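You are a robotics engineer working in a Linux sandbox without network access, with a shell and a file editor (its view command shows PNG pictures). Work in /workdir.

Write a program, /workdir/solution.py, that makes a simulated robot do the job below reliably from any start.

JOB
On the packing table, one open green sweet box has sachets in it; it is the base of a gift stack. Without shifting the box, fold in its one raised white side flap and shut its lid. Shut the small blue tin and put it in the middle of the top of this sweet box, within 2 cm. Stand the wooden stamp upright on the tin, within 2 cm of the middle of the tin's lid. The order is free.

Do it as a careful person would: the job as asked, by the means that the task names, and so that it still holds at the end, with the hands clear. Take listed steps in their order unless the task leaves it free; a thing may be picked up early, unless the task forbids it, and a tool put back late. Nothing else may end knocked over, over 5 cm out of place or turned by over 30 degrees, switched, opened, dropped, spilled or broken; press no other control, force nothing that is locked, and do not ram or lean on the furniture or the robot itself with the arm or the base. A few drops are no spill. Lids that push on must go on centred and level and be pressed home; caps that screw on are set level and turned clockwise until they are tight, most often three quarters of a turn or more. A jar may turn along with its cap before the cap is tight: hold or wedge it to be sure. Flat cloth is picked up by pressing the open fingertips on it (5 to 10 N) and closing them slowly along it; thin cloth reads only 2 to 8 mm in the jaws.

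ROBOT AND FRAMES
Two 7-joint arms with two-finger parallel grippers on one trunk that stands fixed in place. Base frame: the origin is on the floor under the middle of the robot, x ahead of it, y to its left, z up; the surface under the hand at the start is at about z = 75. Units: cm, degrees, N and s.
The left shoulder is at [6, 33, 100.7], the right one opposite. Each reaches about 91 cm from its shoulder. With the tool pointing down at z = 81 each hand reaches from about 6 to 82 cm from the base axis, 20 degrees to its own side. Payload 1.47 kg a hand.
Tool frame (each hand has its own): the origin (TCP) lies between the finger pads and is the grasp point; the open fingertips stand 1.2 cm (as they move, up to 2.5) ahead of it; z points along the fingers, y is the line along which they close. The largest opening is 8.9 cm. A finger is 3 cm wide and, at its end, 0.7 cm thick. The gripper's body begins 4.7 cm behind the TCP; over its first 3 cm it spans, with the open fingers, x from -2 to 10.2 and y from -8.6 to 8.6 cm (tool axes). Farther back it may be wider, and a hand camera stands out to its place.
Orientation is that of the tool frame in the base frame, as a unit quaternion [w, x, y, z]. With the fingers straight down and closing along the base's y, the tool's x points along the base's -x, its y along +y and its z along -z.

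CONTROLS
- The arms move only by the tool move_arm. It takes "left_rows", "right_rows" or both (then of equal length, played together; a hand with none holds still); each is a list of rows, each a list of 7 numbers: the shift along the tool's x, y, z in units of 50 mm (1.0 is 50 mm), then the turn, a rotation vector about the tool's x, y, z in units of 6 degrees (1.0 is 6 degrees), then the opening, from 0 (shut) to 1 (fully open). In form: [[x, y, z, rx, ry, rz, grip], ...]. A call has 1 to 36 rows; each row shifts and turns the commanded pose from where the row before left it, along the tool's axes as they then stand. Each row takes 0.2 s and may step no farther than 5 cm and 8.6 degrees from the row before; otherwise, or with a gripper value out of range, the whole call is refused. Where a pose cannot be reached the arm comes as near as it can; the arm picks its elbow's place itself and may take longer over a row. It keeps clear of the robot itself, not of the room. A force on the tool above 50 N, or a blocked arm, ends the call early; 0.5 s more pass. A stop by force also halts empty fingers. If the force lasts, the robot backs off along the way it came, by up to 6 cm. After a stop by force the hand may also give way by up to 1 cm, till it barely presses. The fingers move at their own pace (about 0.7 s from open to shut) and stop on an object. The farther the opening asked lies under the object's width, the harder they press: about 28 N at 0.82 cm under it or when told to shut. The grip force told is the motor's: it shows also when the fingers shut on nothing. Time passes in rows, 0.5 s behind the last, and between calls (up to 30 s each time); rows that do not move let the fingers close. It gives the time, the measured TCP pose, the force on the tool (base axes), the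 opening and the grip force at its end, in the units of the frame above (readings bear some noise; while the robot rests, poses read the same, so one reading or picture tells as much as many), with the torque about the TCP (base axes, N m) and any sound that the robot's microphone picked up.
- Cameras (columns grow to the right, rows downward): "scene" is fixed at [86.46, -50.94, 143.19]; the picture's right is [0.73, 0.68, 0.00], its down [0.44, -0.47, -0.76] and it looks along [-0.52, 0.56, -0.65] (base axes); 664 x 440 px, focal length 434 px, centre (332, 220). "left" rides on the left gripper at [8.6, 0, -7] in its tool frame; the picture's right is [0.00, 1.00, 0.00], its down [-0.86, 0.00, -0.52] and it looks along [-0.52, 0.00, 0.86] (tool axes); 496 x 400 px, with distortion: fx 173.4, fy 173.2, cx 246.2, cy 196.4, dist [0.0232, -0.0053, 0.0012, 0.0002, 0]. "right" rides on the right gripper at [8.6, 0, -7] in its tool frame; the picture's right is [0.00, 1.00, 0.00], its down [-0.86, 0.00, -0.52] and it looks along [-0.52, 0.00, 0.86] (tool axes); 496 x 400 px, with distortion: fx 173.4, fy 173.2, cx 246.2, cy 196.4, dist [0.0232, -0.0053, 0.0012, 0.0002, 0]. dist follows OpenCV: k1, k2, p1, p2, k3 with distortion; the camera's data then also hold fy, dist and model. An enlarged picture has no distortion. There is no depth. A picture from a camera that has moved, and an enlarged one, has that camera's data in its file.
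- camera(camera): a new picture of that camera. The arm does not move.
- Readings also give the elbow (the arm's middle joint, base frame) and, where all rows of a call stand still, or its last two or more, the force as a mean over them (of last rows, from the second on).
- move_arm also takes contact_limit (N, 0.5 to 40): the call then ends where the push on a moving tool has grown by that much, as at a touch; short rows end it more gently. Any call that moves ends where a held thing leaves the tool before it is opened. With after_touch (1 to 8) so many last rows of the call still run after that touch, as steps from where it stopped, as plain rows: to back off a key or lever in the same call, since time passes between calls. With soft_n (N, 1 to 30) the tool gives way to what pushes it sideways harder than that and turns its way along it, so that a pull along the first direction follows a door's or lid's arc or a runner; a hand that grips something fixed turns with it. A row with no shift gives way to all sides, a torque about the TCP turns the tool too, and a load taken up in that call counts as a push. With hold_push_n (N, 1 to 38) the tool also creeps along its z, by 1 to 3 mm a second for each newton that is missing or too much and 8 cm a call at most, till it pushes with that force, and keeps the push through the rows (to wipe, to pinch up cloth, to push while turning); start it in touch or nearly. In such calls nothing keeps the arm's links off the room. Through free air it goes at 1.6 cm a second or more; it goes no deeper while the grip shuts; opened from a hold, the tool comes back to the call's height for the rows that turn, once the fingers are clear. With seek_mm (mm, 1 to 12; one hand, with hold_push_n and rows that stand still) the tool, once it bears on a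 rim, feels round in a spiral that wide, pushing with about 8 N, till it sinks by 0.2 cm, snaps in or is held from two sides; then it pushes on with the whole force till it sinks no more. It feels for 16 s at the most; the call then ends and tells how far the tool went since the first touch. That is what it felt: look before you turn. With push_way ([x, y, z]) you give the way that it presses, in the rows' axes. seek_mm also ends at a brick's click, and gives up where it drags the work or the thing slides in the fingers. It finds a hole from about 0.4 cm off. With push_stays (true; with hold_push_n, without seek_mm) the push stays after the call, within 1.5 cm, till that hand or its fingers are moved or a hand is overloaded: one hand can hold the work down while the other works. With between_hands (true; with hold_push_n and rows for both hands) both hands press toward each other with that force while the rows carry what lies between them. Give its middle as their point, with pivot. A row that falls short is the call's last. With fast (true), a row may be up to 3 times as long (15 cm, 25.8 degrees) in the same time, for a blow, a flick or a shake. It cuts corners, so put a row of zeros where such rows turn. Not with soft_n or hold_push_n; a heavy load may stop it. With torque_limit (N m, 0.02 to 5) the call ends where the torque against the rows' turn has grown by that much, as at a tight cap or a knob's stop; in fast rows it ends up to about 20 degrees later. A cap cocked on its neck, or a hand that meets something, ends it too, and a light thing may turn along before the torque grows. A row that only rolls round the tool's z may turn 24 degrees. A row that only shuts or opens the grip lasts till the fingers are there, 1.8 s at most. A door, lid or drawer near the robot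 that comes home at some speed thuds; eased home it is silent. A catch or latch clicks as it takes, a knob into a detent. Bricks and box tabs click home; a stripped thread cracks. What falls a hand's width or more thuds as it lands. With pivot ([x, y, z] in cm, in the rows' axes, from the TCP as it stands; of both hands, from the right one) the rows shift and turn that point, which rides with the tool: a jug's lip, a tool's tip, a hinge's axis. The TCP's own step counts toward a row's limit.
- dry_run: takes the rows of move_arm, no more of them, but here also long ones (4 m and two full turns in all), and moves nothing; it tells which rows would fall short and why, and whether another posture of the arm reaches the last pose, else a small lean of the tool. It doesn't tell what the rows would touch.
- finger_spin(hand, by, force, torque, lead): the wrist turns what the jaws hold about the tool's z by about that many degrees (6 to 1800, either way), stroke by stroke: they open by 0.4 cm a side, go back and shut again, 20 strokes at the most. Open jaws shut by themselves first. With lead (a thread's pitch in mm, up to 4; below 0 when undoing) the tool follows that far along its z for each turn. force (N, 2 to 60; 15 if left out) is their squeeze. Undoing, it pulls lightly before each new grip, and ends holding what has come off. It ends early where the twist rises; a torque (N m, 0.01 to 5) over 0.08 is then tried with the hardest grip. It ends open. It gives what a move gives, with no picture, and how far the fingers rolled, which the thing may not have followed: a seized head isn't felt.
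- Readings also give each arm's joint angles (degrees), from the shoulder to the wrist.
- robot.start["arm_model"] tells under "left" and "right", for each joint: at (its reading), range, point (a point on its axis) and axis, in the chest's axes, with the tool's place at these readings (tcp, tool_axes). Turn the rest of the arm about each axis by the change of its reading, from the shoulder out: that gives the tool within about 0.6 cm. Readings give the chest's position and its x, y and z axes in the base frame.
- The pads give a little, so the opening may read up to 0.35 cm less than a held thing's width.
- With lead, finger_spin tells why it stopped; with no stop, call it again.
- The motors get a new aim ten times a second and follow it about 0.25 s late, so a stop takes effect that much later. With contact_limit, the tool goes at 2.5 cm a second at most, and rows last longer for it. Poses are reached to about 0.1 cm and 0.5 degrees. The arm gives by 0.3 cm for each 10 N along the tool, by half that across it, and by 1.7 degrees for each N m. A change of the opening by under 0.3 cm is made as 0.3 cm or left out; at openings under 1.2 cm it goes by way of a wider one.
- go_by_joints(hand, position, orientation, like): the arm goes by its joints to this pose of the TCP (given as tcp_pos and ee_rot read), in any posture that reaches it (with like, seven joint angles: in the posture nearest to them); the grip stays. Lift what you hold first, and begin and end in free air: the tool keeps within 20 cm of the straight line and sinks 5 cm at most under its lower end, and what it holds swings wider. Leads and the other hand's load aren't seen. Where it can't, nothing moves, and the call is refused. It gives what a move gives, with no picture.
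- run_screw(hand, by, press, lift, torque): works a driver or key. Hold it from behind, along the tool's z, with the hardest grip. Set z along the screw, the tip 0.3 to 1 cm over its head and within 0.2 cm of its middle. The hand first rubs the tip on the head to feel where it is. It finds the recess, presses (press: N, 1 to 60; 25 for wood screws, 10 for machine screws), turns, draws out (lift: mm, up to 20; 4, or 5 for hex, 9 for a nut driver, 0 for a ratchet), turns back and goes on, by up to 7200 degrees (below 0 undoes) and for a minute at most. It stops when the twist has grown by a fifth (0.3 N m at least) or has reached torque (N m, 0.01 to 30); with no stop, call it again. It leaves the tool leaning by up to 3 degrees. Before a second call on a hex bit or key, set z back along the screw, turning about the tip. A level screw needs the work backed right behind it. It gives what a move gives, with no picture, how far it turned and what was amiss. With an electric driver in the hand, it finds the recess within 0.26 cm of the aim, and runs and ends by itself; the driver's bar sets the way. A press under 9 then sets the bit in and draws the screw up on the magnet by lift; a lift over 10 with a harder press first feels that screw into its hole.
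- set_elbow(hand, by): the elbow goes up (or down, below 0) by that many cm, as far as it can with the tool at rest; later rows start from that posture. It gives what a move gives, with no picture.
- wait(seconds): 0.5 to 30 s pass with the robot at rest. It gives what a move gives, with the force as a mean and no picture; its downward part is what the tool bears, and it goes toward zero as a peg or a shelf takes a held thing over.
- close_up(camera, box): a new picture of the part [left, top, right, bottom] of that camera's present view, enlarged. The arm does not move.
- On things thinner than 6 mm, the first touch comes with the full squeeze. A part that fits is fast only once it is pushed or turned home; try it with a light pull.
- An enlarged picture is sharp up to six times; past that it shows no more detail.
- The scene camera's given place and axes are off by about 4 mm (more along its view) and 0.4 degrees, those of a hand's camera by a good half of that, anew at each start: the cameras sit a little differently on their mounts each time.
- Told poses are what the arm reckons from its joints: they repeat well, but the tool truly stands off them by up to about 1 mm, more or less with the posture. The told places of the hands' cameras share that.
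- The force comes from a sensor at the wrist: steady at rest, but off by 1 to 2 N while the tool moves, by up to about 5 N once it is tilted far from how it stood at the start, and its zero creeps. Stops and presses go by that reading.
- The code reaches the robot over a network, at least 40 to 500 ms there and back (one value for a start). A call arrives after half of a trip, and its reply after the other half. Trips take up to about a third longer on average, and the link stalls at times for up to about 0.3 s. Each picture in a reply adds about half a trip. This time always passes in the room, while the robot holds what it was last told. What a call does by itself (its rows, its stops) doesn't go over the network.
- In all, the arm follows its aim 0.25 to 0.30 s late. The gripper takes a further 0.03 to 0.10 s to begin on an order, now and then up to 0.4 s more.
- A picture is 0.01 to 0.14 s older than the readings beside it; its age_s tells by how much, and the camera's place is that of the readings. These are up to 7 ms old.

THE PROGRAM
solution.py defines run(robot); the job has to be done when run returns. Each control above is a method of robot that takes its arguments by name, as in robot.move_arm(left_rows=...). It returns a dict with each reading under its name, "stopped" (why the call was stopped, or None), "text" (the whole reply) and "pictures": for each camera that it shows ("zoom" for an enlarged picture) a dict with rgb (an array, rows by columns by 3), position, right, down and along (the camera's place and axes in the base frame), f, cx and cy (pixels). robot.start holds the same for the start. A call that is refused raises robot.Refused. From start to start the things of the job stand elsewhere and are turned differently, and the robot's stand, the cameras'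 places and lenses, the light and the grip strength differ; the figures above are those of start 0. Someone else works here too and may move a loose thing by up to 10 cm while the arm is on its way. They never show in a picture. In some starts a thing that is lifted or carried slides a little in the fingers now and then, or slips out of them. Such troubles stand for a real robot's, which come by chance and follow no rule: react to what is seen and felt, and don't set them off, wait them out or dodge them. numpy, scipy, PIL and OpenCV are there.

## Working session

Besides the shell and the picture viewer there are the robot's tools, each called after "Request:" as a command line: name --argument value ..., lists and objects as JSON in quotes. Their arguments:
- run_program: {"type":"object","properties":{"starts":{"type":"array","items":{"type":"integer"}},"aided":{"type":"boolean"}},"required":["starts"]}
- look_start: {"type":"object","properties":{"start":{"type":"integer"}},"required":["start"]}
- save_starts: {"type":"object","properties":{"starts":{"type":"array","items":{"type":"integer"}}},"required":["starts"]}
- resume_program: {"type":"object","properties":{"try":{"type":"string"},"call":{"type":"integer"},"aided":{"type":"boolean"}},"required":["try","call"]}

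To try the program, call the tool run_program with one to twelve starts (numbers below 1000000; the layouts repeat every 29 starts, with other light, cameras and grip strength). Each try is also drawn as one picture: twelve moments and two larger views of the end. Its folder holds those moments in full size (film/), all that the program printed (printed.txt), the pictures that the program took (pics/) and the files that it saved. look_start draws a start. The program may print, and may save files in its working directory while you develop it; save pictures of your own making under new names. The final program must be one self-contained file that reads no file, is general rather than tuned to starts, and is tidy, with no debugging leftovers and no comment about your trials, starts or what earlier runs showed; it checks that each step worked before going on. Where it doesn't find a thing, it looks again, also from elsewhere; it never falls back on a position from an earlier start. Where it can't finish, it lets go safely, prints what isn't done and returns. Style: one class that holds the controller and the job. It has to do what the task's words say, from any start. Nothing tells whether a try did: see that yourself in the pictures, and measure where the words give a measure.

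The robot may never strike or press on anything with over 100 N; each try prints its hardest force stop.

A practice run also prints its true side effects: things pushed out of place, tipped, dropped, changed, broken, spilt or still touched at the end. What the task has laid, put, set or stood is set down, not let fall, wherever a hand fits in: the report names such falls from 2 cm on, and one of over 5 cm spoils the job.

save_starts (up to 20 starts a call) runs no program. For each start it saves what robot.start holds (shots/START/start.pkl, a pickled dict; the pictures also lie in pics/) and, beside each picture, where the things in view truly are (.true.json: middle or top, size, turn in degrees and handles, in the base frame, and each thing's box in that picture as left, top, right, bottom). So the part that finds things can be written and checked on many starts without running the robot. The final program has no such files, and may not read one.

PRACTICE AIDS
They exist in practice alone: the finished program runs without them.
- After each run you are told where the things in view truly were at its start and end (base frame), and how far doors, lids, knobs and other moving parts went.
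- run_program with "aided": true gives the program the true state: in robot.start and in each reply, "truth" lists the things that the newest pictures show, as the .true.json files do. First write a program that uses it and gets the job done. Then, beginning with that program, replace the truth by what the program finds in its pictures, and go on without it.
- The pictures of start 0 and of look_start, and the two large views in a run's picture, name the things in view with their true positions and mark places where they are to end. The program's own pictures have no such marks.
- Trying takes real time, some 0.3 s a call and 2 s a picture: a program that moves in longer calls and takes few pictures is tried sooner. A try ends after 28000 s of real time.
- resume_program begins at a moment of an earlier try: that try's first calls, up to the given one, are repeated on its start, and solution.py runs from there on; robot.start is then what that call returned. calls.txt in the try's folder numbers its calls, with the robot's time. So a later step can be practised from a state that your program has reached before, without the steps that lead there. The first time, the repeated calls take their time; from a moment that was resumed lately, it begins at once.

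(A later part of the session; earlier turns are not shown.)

```bash
cd /workdir && ls && cat a1.py
```

```text
a1.py
base.py
cam.py
e1.py
e2.py
e3.py
e4.py
e5.py
e6.py
kin.py
lg.sh
mont.py
pics
runs
shots
solution.py
start0
summ.py
v
import pickle
import numpy as np, cv2
from scipy.spatial.transform import Rotation
from numpy.linalg import inv, norm
TABLE=75.0
def shift(x=0.,y=0.,z=0.):
    T=np.eye(4); T[:3,3]=x,y,z; return T
def turn(axis,deg):
    T=np.eye(4); T[:3,:3]=Rotation.from_euler(axis,deg,degrees=True).as_matrix(); return T
def down(yaw=0,pitch=0,lean=0): return turn('z',yaw)@turn('x',-lean)@turn('y',180-pitch)
def yaw_of(T): return np.degrees(np.arctan2(T[1,0],T[0,0]))
LOG=open('log.txt','w')
def log(*a): print(*a,file=LOG,flush=True)
class Job:
    def __init__(s,robot):
        s.robot=robot; s.state=robot.start; s.truth={}; s.note(robot.start); s.shots=[]
        s.aim={h:s.pose(h) for h in('left','right')}; s.grip={'left':1.,'right':1.}; s.prev={}
    def note(s,rep):
        if 'left_tcp_pos' in rep: s.state=rep
        for t in rep.get('truth') or []: s.truth[t['name']]=t
        return rep
    def pose(s,h):
        w,x,y,z=s.state[h+'_ee_rot']; T=shift(*s.state[h+'_tcp_pos']); T[:3,:3]=Rotation.from_quat([x,y,z,w]).as_matrix(); return T
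    def rows(s,h,poses,step,swing=7.):
        T=s.aim[h]; out=[]
        for G in poses:
            rv=Rotation.from_matrix(T[:3,:3].T@G[:3,:3]).as_rotvec(degrees=True); d=G[:3,3]-T[:3,3]
            n=int(max(1,np.ceil(norm(d)/step-1e-6),np.ceil(norm(rv)/swing))); R=T[:3,:3]
            for i in range(n):
                out.append([*map(float,R.T@d/n/5),*map(float,rv/n/6),s.grip[h]]); R=R@Rotation.from_rotvec(rv/n,degrees=True).as_matrix()
            T=G
        return out
    def move(s,h,*poses,step=4.,**kw):
        rows=s.rows(h,poses,step); heard=''
        for i in range(0,len(rows),36):
            rep=s.note(s.robot.move_arm(**{h+'_rows':rows[i:i+36]},**kw))
            extra=[l for l in rep['text'].split('\n') if not l.startswith(('t:','left_','right_','chest','stopped')) and 'joints allow' not in l]
            heard+=' '.join(extra)
            if rep['stopped'] or 'reach' in heard: break
        s.heard=heard
        T=s.pose(h); s.aim[h]=T if rep['stopped'] or 'reach' in heard else poses[-1]
        now={}
        for n,t in s.truth.items():
            if n.startswith(('ink','rubber','packed','right packed')) and 'top' not in n:
                now[n.replace('right packed box ','')]=t['now'] if 'now' in t else (t['centre'],t['yaw'],t['tilt'])
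        ch={k:v for k,v in now.items() if s.prev.get(k)!=v}; s.prev=now
        log(h[0],rep['t'],T[:3,3].round(2),'e',round(norm(T[:3,3]-poses[-1][:3,3]),2),'F',rep[h+'_ft_force'],'w',rep[h+'_gripper_width'],(rep['stopped'] or '').replace('the force on the tool','F')[:90],heard[:150],ch or '')
        return rep
    def fingers(s,h,g):
        s.grip[h]=g; return s.move(h,s.aim[h])
    def zoom(s,cam,centre,radius,tag):
        P=s.robot.start['pictures'][cam]
        if cam=='scene': pos=P['position']; A=np.array([P['right'],P['down'],P['along']])
        else:
            T=s.pose(cam); pos=(T@[8.6,0,-7,1])[:3]; A=np.array([[0,1,0],[-.855,0,-.518],[-.518,0,.855]])@T[:3,:3].T
        q=A@(np.array(centre)[:3]-pos); h,w=P['rgb'].shape[:2]
        u,v=P['cx']+P['f']*q[0]/q[2],P['cy']+P['f']*q[1]/q[2]; r=P['f']*radius/q[2]; ru=r*w/h
        box=[int(max(0,u-ru)),int(max(0,v-r)),int(min(w,u+ru)),int(min(h,v+r))]
        s.keep(tag,cam,s.note(s.robot.close_up(camera=cam,box=box))['pictures']['zoom'])
    def keep(s,tag,cam,pic):
        s.shots.append(dict(tag=tag,cam=cam,pic=pic,truth=dict(s.truth),hand={h:s.pose(h) for h in s.grip},width={h:s.state[h+'_gripper_width'] for h in s.grip}))
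    def frame(s,name):
        t=s.truth[name]; c=t['centre']
        if name=='packed sweet box':
            a=s.truth['right packed box lid']['axis']; return shift(c[0],c[1],75)@turn('z',np.degrees(np.arctan2(-a[0],a[1])))
        if name=='ink pad':
            a=s.truth['ink pad lid']['axis']; return shift(c[0],c[1],c[2]-.7)@turn('z',np.degrees(np.arctan2(a[0],-a[1])))
        return shift(c[0],c[1],c[2]-3.9)@turn('z',t['yaw']+90)
    def park(s,h):
        T=s.aim[h].copy(); T[2,3]=max(T[2,3],100)
        s.move(h,T,shift(40,30 if h=='left' else -22,110)@down(0,20))
    def box(s):
        B=s.frame('packed sweet box')
        tip=lambda p,R,x=0,y=0:B@shift(*p)@R@shift(-x,-y,-2.43)
        view=B@shift(-5,0,27)@down(0,20)
        s.move('left',view); s.zoom('left',B@[0,0,8,1],11,'box_open')
        s.zoom('left',s.pose('left')@[0,0,0,1],5.2,'fingers')
        s.grip['left']=0.; R=down(0,30)
        s.move('left',tip([-9,-5.6,16],R,1.5),tip([-2.5,-5.6,8.8],R,1.5))
        s.move('left',tip([-2.5,-5.6,6.],R,1.5),step=.1,contact_limit=2)
        s.grip['left']=0.
        s.move('left',tip([-2.5,-5.6,9],R,1.5),tip([-9,-5.6,16],R,1.5),view)
        s.zoom('left',B@[0,0,8,1],11,'box_flap')
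        def lid(a,r,n=0,y=0):
            a=np.radians(a); return np.array([5.38-r*np.cos(a)+n*np.sin(a),y,6.7+r*np.sin(a)+n*np.cos(a)])
        R=down(0,0)
        s.move('left',tip(lid(66,8.5,2)+[0,0,6],R,1.5),tip(lid(66,8.5,1.5),R,1.5))
        s.move('left',*[tip(lid(a,8.5,.05),R,1.5) for a in range(68,11,-4)],step=.6)
        RL=down(0,-20,25); RR=down(0,3,-20)
        s.move('left',tip(lid(12,8.5,3),R,1.5),view); s.zoom('left',B@[0,0,6,1],11,'box_ajar')
        s.move('left',tip([8,0,13],RL,1.5),tip([6.5,0,5.7],RL,1.5))
        s.move('left',tip([5.45,0,5.7],RL,1.5),step=.25)
        s.grip['right']=0.
        s.move('right',tip([-12,-6,16],RR,-1.5,-.7),tip([-7.6,0,6.85],RR,-1.5,-.7))
        s.move('right',tip([-5.0,0,6.85],RR,-1.5,-.7),step=.2)
        s.move('right',tip([-5.0,0,6.],RR,-1.5,-.7),step=.05,contact_limit=3)
        s.move('right',shift(z=-.15)@s.aim['right'])
        s.move('left',tip([6.3,0,5.7],RL,1.5),tip([6.3,3,10],RL,1.5),tip(lid(20,3.6,1.,3.5),RL,-1.5,.7)@np.eye(4),step=2)
        s.move('left',*[tip(lid(a,3.6,0,3.5),RL,-1.5,.7) for a in (20,15,10,5,2)],step=.06,contact_limit=7)
        s.move('right',tip([-5.7,0,7.],RR,-1.5,-.7),step=.3)
        s.move('left',tip(lid(0,3.6,-1,3.5),RL,-1.5,.7),step=.06,contact_limit=6)
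        s.move('right',tip([-12,-6,16],RR,-1.5,-.7)); s.grip['right']=1.; s.park('right')
        s.move('left',shift(z=3)@s.aim['left']); s.grip['left']=1.
        s.move('left',view); s.zoom('left',B@[0,0,5,1],11,'box_shut')
        s.park('left')
    def look_tin(s,tag):
        for k in range(3):
            T=s.frame('ink pad')
            s.move('right',T@shift(0,0,15)@down(-90)); s.zoom('right',T@[0,0,2,1],8,tag)
            if norm(s.frame('ink pad')-T)<.5: break
        return s.frame('ink pad')
    def shut_tin(s):
        T=s.look_tin('tin_open'); s.zoom('right',s.pose('right')@[0,0,0,1],5.2,'fingers')
        R=down(-90); s.grip['right']=0.
        def tip(a,r,n):
            a=np.radians(a); return T@shift(-3.6+r*np.cos(a)-n*np.sin(a),0,1.3+r*np.sin(a)+n*np.cos(a))@R@shift(0,-.7,-2.43)
        s.move('right',shift(z=4)@tip(50,6.8,1.5),tip(50,6.8,1.5))
        s.move('right',*[tip(a,6.8,.4) for a in range(55,4,-5)],step=.6)
        for f in (12,24,36):
            s.move('right',T@shift(3.2,0,0.)@R@shift(0,-.7,-2.43),step=.06,contact_limit=f)
            if 'click' in s.heard: break
        s.move('right',shift(z=3)@s.aim['right']); s.grip['right']=1.
    def tin(s):
        for k in range(3):
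            T=s.look_tin('tin_shut'); G=T@shift(0,0,2.1)@down(-90)
            s.move('right',shift(z=2.5)@G); s.move('right',G,step=.5,contact_limit=6)
            s.fingers('right',0.); s.zoom('right',T@[0,0,1,1],8,'tin_grip')
            B=s.frame('packed sweet box'); P=B@shift(0,0,6.75+2.1)@down(-90)
            N=B@shift(0,-16,4)@down(-90)
            s.move('right',shift(z=2)@G,step=1); s.zoom('right',s.pose('right')@[0,0,1,1],8,'tin_lift')
            s.move('right',N,step=2); s.move('right',shift(z=6.3)@N,step=2); s.move('right',shift(z=1.5)@P,step=2)
            s.zoom('right',s.pose('right')@[0,0,1,1],9,'tin_over')
            if s.state['right_gripper_width']>5: break
            s.grip['right']=1.; s.move('right',shift(z=8)@s.aim['right'])
            s.zoom('scene',B@[0,-10,4,1],22,'tin_lost')
            if s.truth['ink pad']['centre'][2]>81: break
        s.move('right',shift(z=-1)@P,step=.1,contact_limit=2.5)
        s.fingers('right',1.); s.move('right',shift(z=3)@s.aim['right'],step=1)
        s.move('right',B@shift(0,0,24)@down(-90)); s.zoom('right',B@[0,0,7,1],11,'tin_set')
    def stamp(s):
        for k in range(3):
            for j in range(3):
                S=s.frame('rubber stamp'); xy=S[:2,3]
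                if s.truth['rubber stamp']['tilt']>10: log('STAMP FELL'); return
                D={h:xy-[6,y] for h,y in(('left',33),('right',-33))}
                h='left' if norm(D['left'])<norm(D['right'])-3 else 'right'
                s.park('left' if h=='right' else 'right')
                d=norm(D[h]); pitch=np.interp(d,[76,85,88],[30,46,55]); yaw=np.degrees(np.arctan2(D[h][1],D[h][0]))
                G=shift(*S[:3,3])@shift(z=6.4)@down(yaw,pitch)@shift(z=-.3)
                s.move(h,shift(z=8)@G@shift(z=-12),shift(z=2)@G@shift(z=-8)); s.zoom(h,S@[0,0,4,1],7,'stamp')
                if norm(s.frame('rubber stamp')-S)<.5: break
            s.move(h,G@shift(z=-3),G,step=1)
            s.fingers(h,0.); s.zoom(h,S@[0,0,4,1],6,'stamp_grip')
            T=s.frame('ink pad'); top=T@[0,0,1.7,1]
            y2=20 if h=='right' else -5
            P=shift(*top[:3])@shift(z=6.4)@down(y2,30)@shift(z=-.3)
            s.move(h,shift(z=3.5)@G,step=1); s.zoom(h,s.pose(h)[:3,3]-[0,0,2.5],6,'stamp_lift')
            u=xy-top[:2]; u/=norm(u); N=shift(*(u*14),0)@shift(0,0,75+3.5-top[2])@shift(*top[:3])@shift(z=6.4)@down(y2,pitch)@shift(z=-.3)
            if pitch!=30: P=shift(*top[:3])@shift(z=6.4)@down(y2,pitch)@shift(z=-.3)
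            s.move(h,N,step=2); N[2,3]=P[2,3]+1.5; s.move(h,N,step=2); s.move(h,shift(z=1.5)@P,step=2)
            s.zoom(h,s.pose(h)[:3,3]-[0,0,3.5],7,'stamp_over')
            if s.state[h+'_gripper_width']>.8: break
            s.grip[h]=1.; s.move(h,shift(z=8)@s.aim[h]); s.zoom('scene',s.frame('rubber stamp')@[0,0,4,1],15,'stamp_lost')
        s.move(h,shift(z=-1)@P,step=.1,contact_limit=2.5)
        s.fingers(h,1.); s.move(h,s.aim[h]@shift(z=-8),step=1.5); s.move(h,shift(z=3)@s.aim[h])
        s.zoom(h,top+[0,0,1,0],10,'stamp_set')
    def run(s):
        for h in s.grip: s.move(h,shift(40,30 if h=='left' else -22,110)@down(0,20))
        for h in s.grip: s.keep('survey',h,s.note(s.robot.camera(camera=h))['pictures'][h])
        log('== shut tin'); s.shut_tin(); s.park('right'); log('== box'); s.box(); log('== tin'); s.tin(); log('== stamp'); s.stamp()
def run(robot):
    j=Job(robot)
    try: j.run()
    finally:
        for k in j.shots: k['pic']=dict(k['pic'],rgb=cv2.imencode('.png',k['pic']['rgb'])[1])
        pickle.dump(j.shots,open('shots.pkl','wb'))
```

```bash
cd /workdir && cat cam.py mont.py summ.py lg.sh kin.py; ls runs; ls runs/012_start1; python summ.py
```

```text
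import json,cv2,numpy as np
def load(path):
    P=json.load(open(path.replace('.png','.json')))
    for k in ('position','right','down','along'): P[k]=np.array(P[k],float)
    P['rgb']=cv2.imread(path)[:,:,::-1].copy(); return P
def ray(P,u,v): return P['along']+P['right']*(u-P['cx'])/P['f']+P['down']*(v-P['cy'])/P['f']
def hit(P,u,v,n,d):
    r=ray(P,u,v); n=np.array(n,float); return P['position']+r*(d-n@P['position'])/(n@r)
def proj(P,X):
    d=np.array(X,float)-P['position']; z=d@P['along']
    return np.stack([P['cx']+P['f']*(d@P['right'])/z,P['cy']+P['f']*(d@P['down'])/z],-1)
import sys,cv2,numpy as np
def mont(ims,cols,out,labels=None):
    h=max(i.shape[0] for i in ims);w=max(i.shape[1] for i in ims)
    rows=(len(ims)+cols-1)//cols
    M=np.zeros((rows*h,cols*w,3),np.uint8)
    for k,i in enumerate(ims):
        r,c=divmod(k,cols);M[r*h:r*h+i.shape[0],c*w:c*w+i.shape[1]]=i
        if labels: cv2.putText(M,str(labels[k]),(c*w+4,r*h+18),0,0.6,(0,255,255),2)
    cv2.imwrite(out,M)
if __name__=='__main__':
    out=sys.argv[1];cols=int(sys.argv[2]);fs=sys.argv[3:]
    mont([cv2.imread(f) for f in fs],cols,out,[f.split('/')[-3] +' '+f.split('/')[-1] if f.count('/')>1 else f for f in fs])
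import json,pickle,numpy as np
for s in range(29):
    T={}
    for c in ['scene','left','right']:
        for t in json.load(open(f'shots/{s}/pics/000_{c}.true.json'))['things']:
            T.setdefault(t['name'],t)
    st=pickle.load(open(f'shots/{s}/start.pkl','rb'))
    try:
        b=T['packed sweet box'];p=T['ink pad'];r=T['rubber stamp']
    except KeyError:
        print(s,list(T)); continue
    g=lambda n:T.get(n,{}).get('now')
    print(s,'box',b['centre'],b['size'],b['yaw'],'lid',g('right packed box lid'),T['right packed box lid']['pivot'],'tuck',g('right packed box tuck flap'),'L',g('right packed box left dust flap'),'R',g('right packed box right dust flap'))
    print('    pad',p['centre'],p['size'],p['yaw'],'lid',g('ink pad lid'),'stamp',r['centre'],r['size'],r['yaw'],r['tilt'])
    print('    L',st['left_tcp_pos'],'R',st['right_tcp_pos'],'cam',st['pictures']['scene']['position'],st['pictures']['scene']['f'], [n for n in T if n not in('packed sweet box','ink pad','rubber stamp','ink pad lid','sweet sachet') and 'right packed' not in n])
#!/bin/bash
sed -E "s/stopped in row/sir/; s/\((left|right) hand\): F changed by as much as was asked[^{h]*the commanded pose now ?l?/TOUCH/; s/packed sweet //; s/rubber //; s/ +/ /g; s/'//g" "$@" | cut -c1-210
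import pickle,numpy as np
from scipy.spatial.transform import Rotation as Rot
from scipy.optimize import least_squares
from base import tool
st=pickle.load(open('shots/0/start.pkl','rb'))
AM=st['arm_model']; CH=np.array(st['chest position'])
def fk(h,q,pts=False):
    m=AM[h]; R=np.eye(3); t=np.zeros(3); P=[]
    for a,p,q0,qi in zip(m['axis'],m['point'],m['at'],q):
        a=np.array(a);a/=np.linalg.norm(a);p=np.array(p)
        P.append(R@p+t+CH)
        Ri=Rot.from_rotvec(a*np.radians(qi-q0)).as_matrix()
        t=t+R@(p-Ri@p); R=R@Ri
    out=R@np.array(m['tcp'])+t+CH, R@np.array(m['tool_axes']).T
    return (*out,P) if pts else out
def ik(h,p,R,q0=None):
    m=AM[h]; q0=np.array(m['at'] if q0 is None else q0,float); lo,hi=np.array(m['range']).T
    def f(q):
        a,b=fk(h,q); return np.r_[a-p,np.degrees(Rot.from_matrix(R.T@b).as_rotvec())*0.3,(q-q0)*0.002]
    r=least_squares(f,np.clip(q0,lo+1,hi-1),bounds=(lo,hi),max_nfev=60)
    return r.x,np.linalg.norm(r.fun[:6])
if __name__=='__main__':
    for xy in [(71.9,-17.3),(79.8,-25),(83.3,8.7),(87.6,-6),(88.1,-9),(91.8,-24.4),(86.4,-8.7),(94,-24)]:
        for h in ('right','left'):
            sh=np.array([6,-33 if h=='right' else 33]); d=np.array(xy)-sh; yaw=np.degrees(np.arctan2(d[1],d[0]))
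            o=[]
            for pitch in range(0,81,10):
                R=tool(yaw,pitch); q,e=ik(h,np.array([*xy,81.5])-1.2*R[:,2],R); o.append(f'{pitch}:{e:.1f}/{q[3]:.0f}')
            print(xy,h,round(np.linalg.norm(d),1),round(yaw),' '.join(o))
003_start0
004_start0
005_start0
006_start0
007_start0
008_start0
009_start0
010_start0
011_start0
012_start1
012_start12
012_start13
012_start2
012_start20
012_start23
012_start27
012_start8
calls.txt
film
film.png
log.txt
pics
printed.txt
shots.pkl
solution.py
0 box [51.4, 16.8, 78.3] [14.5, 10.8, 6.5] -71.0 lid 66.0 [56.5, 18.5, 81.7] tuck 62.1 L -0.0 R 29.9
    pad [48.2, -11.3, 75.7] [11.0, 7.2, 1.4] 89.0 lid 49.9 stamp [71.9, -17.3, 78.9] [6.0, 3.0, 7.8] -91.0 0
    L [34.17, 19.18, 114.11] R [36.28, -14.66, 110.18] cam [ 86.46 -50.94 143.19] 433.6 []
1 box [53.8, 16.3, 78.3] [14.5, 10.8, 6.5] -75.0 lid 66.0 [59.0, 17.7, 81.7] tuck 62.1 L -0.0 R 29.9
    pad [48.9, -11.9, 75.7] [11.0, 7.2, 1.4] 86.0 lid 49.9 stamp [68.9, -33.2, 78.9] [6.0, 3.0, 7.8] -94.0 0
    L [36.44, 14.39, 110.14] R [41.86, -19.7, 106.69] cam [ 40.04 -74.1  145.13] 505.8 []
2 box [52.5, 22.0, 78.3] [14.5, 10.8, 6.5] -66.0 lid 66.0 [57.4, 24.2, 81.7] tuck 62.1 L -0.0 R 29.9
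    pad [52.8, -2.8, 75.7] [11.0, 7.2, 1.4] 95.0 lid 49.9 stamp [69.6, -27.0, 78.9] [6.0, 3.0, 7.8] -85.0 0
    L [49.8, 25.44, 107.63] R [38.25, -8.42, 107.42] cam [101.64 -85.28 160.56] 604.4 []
3 box [56.1, 17.4, 78.3] [14.5, 10.8, 6.5] -71.0 lid 66.0 [61.2, 19.2, 81.7] tuck 62.1 L -0.0 R 29.9
    pad [53.0, -7.0, 75.7] [11.0, 7.2, 1.4] 89.0 lid 49.9 stamp [77.9, -17.2, 78.9] [6.0, 3.0, 7.8] -91.0 0
    L [36.06, 15.26, 109.09] R [35.99, -15.4, 111.93] cam [ 87.86 -41.95 154.82] 445.3 []
4 box [55.3, 13.9, 78.3] [14.5, 10.8, 6.5] -75.0 lid 66.0 [60.5, 15.2, 81.7] tuck 62.1 L -0.0 R 29.9
    pad [51.3, -11.0, 75.7] [11.0, 7.2, 1.4] 85.0 lid 49.9 stamp [79.8, -25.0, 78.9] [6.0, 3.0, 7.8] -95.0 0
    L [43.81, 15.23, 106.73] R [42.56, -18.19, 107.67] cam [ 69.05 -63.9  150.71] 462.5 []
5 box [50.7, 17.3, 78.3] [14.5, 10.8, 6.5] -68.0 lid 66.0 [55.7, 19.4, 81.7] tuck 62.1 L -0.0 R 29.9
    pad [49.0, -9.3, 75.7] [11.0, 7.2, 1.4] 92.0 lid 49.9 stamp [71.7, -33.8, 78.9] [6.0, 3.0, 7.8] -88.0 0
    L [36.16, 15.04, 113.03] R [37.72, -10.49, 109.4] cam [119.5  -74.7  223.36] 604.4 []
6 box [54.9, 10.6, 78.3] [14.5, 10.8, 6.5] -73.0 lid 66.0 [60.1, 12.1, 81.7] tuck 62.1 L -0.0 R 29.9
    pad [50.7, -15.8, 75.7] [11.0, 7.2, 1.4] 87.0 lid 49.9 stamp [68.1, -23.8, 78.9] [6.0, 3.0, 7.8] -93.0 0
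    L [37.57, 11.13, 107.94] R [42.98, -17.2, 103.95] cam [ 66.34 -57.46 150.35] 470.6 []
7 ['right packed box right dust flap', 'right packed box lid', 'ink pad lid', 'ink pad', 'right packed box top', 'rubber stamp', 'right packed box tuck flap', 'upper dust flap', 'tuck flap', 'upper side panel']
8 box [57.4, 17.9, 78.3] [14.5, 10.8, 6.5] -69.0 lid 66.0 [62.5, 19.8, 81.7] tuck 62.1 L -0.0 R 29.9
    pad [55.2, -10.6, 75.7] [11.0, 7.2, 1.4] 91.0 lid 49.9 stamp [91.8, -24.4, 78.9] [6.0, 3.0, 7.8] -89.0 0
    L [43.04, 17.04, 107.09] R [37.84, -10.19, 108.17] cam [ 99.12 -65.54 142.61] 439.2 []
9 box [50.4, 19.0, 78.3] [14.5, 10.8, 6.5] -68.0 lid 66.0 [55.4, 21.0, 81.7] tuck 62.1 L -0.0 R 29.9
    pad [49.1, -10.2, 75.7] [11.0, 7.2, 1.4] 92.0 lid 49.9 stamp [87.6, -6.0, 78.9] [6.0, 3.0, 7.8] -88.0 0
    L [41.47, 20.59, 106.08] R [35.97, -15.45, 110.78] cam [ 79.29 -59.71 191.75] 604.4 []
10 box [49.1, 17.3, 78.3] [14.5, 10.8, 6.5] -69.0 lid 66.0 [54.1, 19.2, 81.7] tuck 62.1 L -0.0 R 29.9
    pad [46.9, -7.9, 75.7] [11.0, 7.2, 1.4] 92.0 lid 49.9 stamp [79.5, -19.5, 78.9] [6.0, 3.0, 7.8] -88.0 0
    L [40.95, 21.67, 112.09] R [37.24, -12.2, 107.31] cam [ 71.19 -65.1  145.5 ] 481.0 []
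11 box [57.0, 16.6, 78.3] [14.5, 10.8, 6.5] -73.0 lid 66.0 [62.2, 18.2, 81.7] tuck 62.1 L -0.0 R 29.9
    pad [53.3, -7.7, 75.7] [11.0, 7.2, 1.4] 88.0 lid 49.9 stamp [73.6, -17.2, 78.9] [6.0, 3.0, 7.8] -92.0 0
    L [42.37, 18.59, 107.11] R [36.97, -12.85, 108.37] cam [108.78 -40.45 185.6 ] 604.4 []
12 box [51.0, 13.0, 78.3] [14.5, 10.8, 6.5] -73.0 lid 66.0 [56.2, 14.6, 81.7] tuck 62.1 L -0.0 R 29.9
    pad [47.3, -11.6, 75.7] [11.0, 7.2, 1.4] 88.0 lid 49.9 stamp [59.9, -2.3, 78.9] [6.0, 3.0, 7.8] -92.0 0
    L [41.51, 20.41, 109.11] R [35.93, -15.61, 111.78] cam [ 60.49 -37.33 154.69] 512.7 []
13 box [58.8, 13.8, 78.3] [14.5, 10.8, 6.5] -76.0 lid 66.0 [64.0, 15.1, 81.7] tuck 62.1 L -0.0 R 29.9
    pad [52.4, -11.7, 75.7] [11.0, 7.2, 1.4] 84.0 lid 49.9 stamp [66.2, -13.3, 78.9] [6.0, 3.0, 7.8] -96.0 0
    L [34.75, 18.05, 112.16] R [34.82, -18.01, 110.39] cam [109.25 -91.84 194.32] 604.4 []
14 box [49.2, 18.8, 78.3] [14.5, 10.8, 6.5] -68.0 lid 66.0 [54.2, 20.9, 81.7] tuck 62.1 L -0.0 R 29.9
    pad [47.7, -5.6, 75.7] [11.0, 7.2, 1.4] 93.0 lid 49.9 stamp [73.3, 0.6, 78.9] [6.0, 3.0, 7.8] -87.0 0
    L [41.32, 20.74, 107.5] R [37.89, -9.87, 113.78] cam [101.55 -65.41 218.56] 604.4 []
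15 box [53.2, 15.7, 78.3] [14.5, 10.8, 6.5] -66.0 lid 66.0 [58.1, 17.9, 81.7] tuck 62.1 L -0.0 R 29.9
    pad [51.8, -9.4, 75.7] [11.0, 7.2, 1.4] 94.0 lid 49.9 stamp [82.5, -7.4, 78.9] [6.0, 3.0, 7.8] -86.0 0
    L [42.7, 17.87, 103.51] R [44.6, -12.41, 105.61] cam [ 91.   -36.23 154.83] 428.1 []
16 box [43.0, 14.5, 78.3] [14.5, 10.8, 6.5] -72.0 lid 66.0 [48.1, 16.2, 81.7] tuck 62.1 L -0.0 R 29.9
    pad [39.5, -14.3, 75.7] [11.0, 7.2, 1.4] 89.0 lid 49.9 stamp [72.7, -7.0, 78.9] [6.0, 3.0, 7.8] -91.0 0
    L [37.15, 12.45, 111.27] R [42.44, -18.29, 104.08] cam [ 87.67 -61.43 183.38] 604.4 []
17 box [52.9, 17.7, 78.3] [14.5, 10.8, 6.5] -66.0 lid 66.0 [57.9, 19.9, 81.7] tuck 62.1 L -0.0 R 29.9
    pad [52.2, -10.6, 75.7] [11.0, 7.2, 1.4] 94.0 lid 49.9 stamp [88.1, -9.0, 78.9] [6.0, 3.0, 7.8] -86.0 0
    L [42.56, 18.22, 103.79] R [37.11, -12.48, 107.87] cam [ 74.11 -41.36 163.55] 464.1 []
18 box [47.0, 18.5, 78.3] [14.5, 10.8, 6.5] -72.0 lid 66.0 [52.1, 20.1, 81.7] tuck 62.1 L -0.0 R 29.9
    pad [43.9, -9.5, 75.7] [11.0, 7.2, 1.4] 89.0 lid 49.9 stamp [74.4, -17.0, 78.9] [6.0, 3.0, 7.8] -91.0 0
    L [34.94, 17.67, 111.09] R [43.45, -15.97, 104.04] cam [ 78.44 -93.44 156.98] 604.4 ['check scale']
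19 box [48.1, 22.6, 78.3] [14.5, 10.8, 6.5] -68.0 lid 66.0 [53.1, 24.6, 81.7] tuck 62.1 L -0.0 R 29.9
    pad [46.4, -2.7, 75.7] [11.0, 7.2, 1.4] 93.0 lid 49.9 stamp [59.5, -19.0, 78.9] [6.0, 3.0, 7.8] -87.0 0
    L [37.18, 27.62, 107.94] R [38.18, -8.61, 110.38] cam [110.03 -61.89 217.94] 604.4 []
20 box [54.8, 20.9, 78.3] [14.5, 10.8, 6.5] -71.0 lid 66.0 [60.0, 22.6, 81.7] tuck 62.1 L -0.0 R 29.9
    pad [52.6, -7.0, 75.7] [11.0, 7.2, 1.4] 89.0 lid 49.9 stamp [59.5, -14.3, 78.9] [6.0, 3.0, 7.8] -91.0 0
    L [45.38, 28.23, 111.33] R [37.81, -10.25, 113.98] cam [ 81.24 -60.65 176.55] 604.4 []
21 box [51.9, 18.6, 78.3] [14.5, 10.8, 6.5] -73.0 lid 66.0 [57.1, 20.2, 81.7] tuck 62.1 L -0.0 R 29.9
    pad [48.6, -6.0, 75.7] [11.0, 7.2, 1.4] 87.0 lid 49.9 stamp [78.6, -25.5, 78.9] [6.0, 3.0, 7.8] -93.0 0
    L [40.76, 21.98, 106.9] R [36.44, -14.28, 109.04] cam [ 65.86 -67.22 148.64] 461.1 []
22 box [56.9, 13.0, 78.3] [14.5, 10.8, 6.5] -70.0 lid 66.0 [61.9, 14.9, 81.7] tuck 62.1 L -0.0 R 29.9
    pad [55.0, -15.2, 75.7] [11.0, 7.2, 1.4] 91.0 lid 49.9 stamp [81.9, -29.5, 78.9] [6.0, 3.0, 7.8] -89.0 0
    L [41.8, 19.81, 106.8] R [36.85, -13.14, 110.59] cam [ 22.73 -61.68 150.81] 604.4 []
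23 box [42.0, 10.4, 78.3] [14.5, 10.8, 6.5] -64.0 lid 66.0 [46.8, 12.8, 81.7] tuck 62.1 L -0.0 R 29.9
    pad [41.8, -14.8, 75.7] [11.0, 7.2, 1.4] 97.0 lid 49.9 stamp [85.7, -12.5, 78.9] [6.0, 3.0, 7.8] -83.0 0
    L [36.62, 13.79, 112.77] R [36.07, -15.24, 108.85] cam [ 78.18 -47.98 162.95] 439.1 []
24 box [51.8, 15.2, 78.3] [14.5, 10.8, 6.5] -75.0 lid 66.0 [57.1, 16.5, 81.7] tuck 62.1 L -0.0 R 29.9
    pad [46.9, -10.2, 75.7] [11.0, 7.2, 1.4] 85.0 lid 49.9 stamp [86.4, -8.7, 78.9] [6.0, 3.0, 7.8] -95.0 0
    L [34.18, 19.1, 112.32] R [37.71, -10.73, 111.18] cam [ 78.4  -97.1  155.43] 604.4 []
25 box [58.0, 14.9, 78.3] [14.5, 10.8, 6.5] -70.0 lid 66.0 [63.1, 16.7, 81.7] tuck 62.1 L -0.0 R 29.9
    pad [55.3, -13.0, 75.7] [11.0, 7.2, 1.4] 90.0 lid 49.9 stamp [82.0, -5.5, 78.9] [6.0, 3.0, 7.8] -90.0 0
    L [41.5, 20.55, 104.48] R [46.66, -16.41, 105.18] cam [ 78.56 -37.56 159.45] 472.9 []
26 box [49.1, 16.9, 78.3] [14.5, 10.8, 6.5] -71.0 lid 66.0 [54.2, 18.7, 81.7] tuck 62.1 L -0.0 R 29.9
    pad [46.0, -12.0, 75.7] [11.0, 7.2, 1.4] 90.0 lid 49.9 stamp [54.2, -0.7, 78.9] [6.0, 3.0, 7.8] -90.0 0
    L [41.99, 19.59, 105.79] R [36.96, -12.99, 114.09] cam [ 69.76 -28.82 156.14] 505.3 []
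27 box [47.8, 26.1, 78.3] [14.5, 10.8, 6.5] -65.0 lid 66.0 [52.7, 28.4, 81.7] tuck 62.1 L -0.0 R 29.9
    pad [46.9, 0.9, 75.7] [11.0, 7.2, 1.4] 96.0 lid 49.9 stamp [83.3, 8.7, 78.9] [6.0, 3.0, 7.8] -84.0 0
    L [38.64, 25.45, 105.28] R [38.79, -5.68, 107.37] cam [ 96.77 -50.27 183.62] 604.4 []
28 box [49.4, 22.8, 78.3] [14.5, 10.8, 6.5] -65.0 lid 66.0 [54.3, 25.1, 81.7] tuck 62.1 L -0.0 R 29.9
    pad [48.9, -1.4, 75.7] [11.0, 7.2, 1.4] 95.0 lid 49.9 stamp [56.7, -22.4, 78.9] [6.0, 3.0, 7.8] -85.0 0
    L [40.61, 31.78, 103.71] R [38.47, -7.47, 107.71] cam [ 89.65 -22.97 153.58] 468.8 []
```

```bash
cd /workdir && for s in 1 2 8 12 13 20 23 27; do echo "== $s"; cat runs/012_start$s/printed.txt | head -30; done; cat runs/012_start2/calls.txt | head -100
```

```text
== 1
== 2
== 8
== 12
== 13
== 20
== 23
== 27
1 1.4 s move_arm
2 3.6 s move_arm
3 3.7 s camera
4 3.8 s camera
5 7.8 s move_arm
6 7.9 s close_up
7 8.0 s close_up
8 9.2 s move_arm
9 12.1 s move_arm
10 17.3 s move_arm
11 18.9 s move_arm
12 23.3 s move_arm
13 24.8 s move_arm
14 24.9 s close_up
15 25.0 s close_up
16 26.9 s move_arm
17 32.2 s move_arm
18 34.2 s move_arm
19 34.3 s close_up
20 36.0 s move_arm
21 39.8 s move_arm
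22 41.4 s move_arm
23 41.5 s close_up
24 44.0 s move_arm
25 45.6 s move_arm
26 49.6 s move_arm
27 53.6 s move_arm
28 56.8 s move_arm
29 57.6 s move_arm
30 59.9 s move_arm
31 67.7 s move_arm
32 68.9 s move_arm
33 70.3 s move_arm
34 73.3 s move_arm
35 74.9 s move_arm
36 77.7 s move_arm
37 78.5 s move_arm
38 80.6 s move_arm
39 80.6 s close_up
40 82.3 s move_arm
41 85.7 s move_arm
42 85.8 s close_up
43 87.2 s move_arm
44 88.8 s move_arm
45 90.5 s move_arm
46 90.6 s close_up
47 91.7 s move_arm
48 91.8 s close_up
49 93.9 s move_arm
50 94.7 s move_arm
51 97.4 s move_arm
52 97.5 s close_up
53 98.9 s move_arm
54 99.0 s close_up
55 101.1 s move_arm
56 101.2 s close_up
57 102.5 s move_arm
58 104.1 s move_arm
59 105.6 s move_arm
60 105.7 s close_up
61 106.8 s move_arm
62 106.9 s close_up
63 108.7 s move_arm
64 110.1 s move_arm
65 112.4 s move_arm
66 112.5 s close_up
67 118.5 s move_arm
68 119.7 s move_arm
69 120.7 s move_arm
70 121.5 s move_arm
71 121.6 s close_up
72 122.6 s move_arm
73 127.5 s move_arm
74 127.6 s close_up
75 130.2 s move_arm
76 131.7 s move_arm
77 131.7 s close_up
78 133.2 s move_arm
79 133.3 s close_up
80 138.1 s move_arm
81 138.9 s move_arm
82 140.9 s move_arm
83 141.0 s close_up
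84 142.5 s move_arm
85 143.9 s move_arm
86 145.8 s move_arm
87 146.7 s move_arm
88 146.8 s close_up
```

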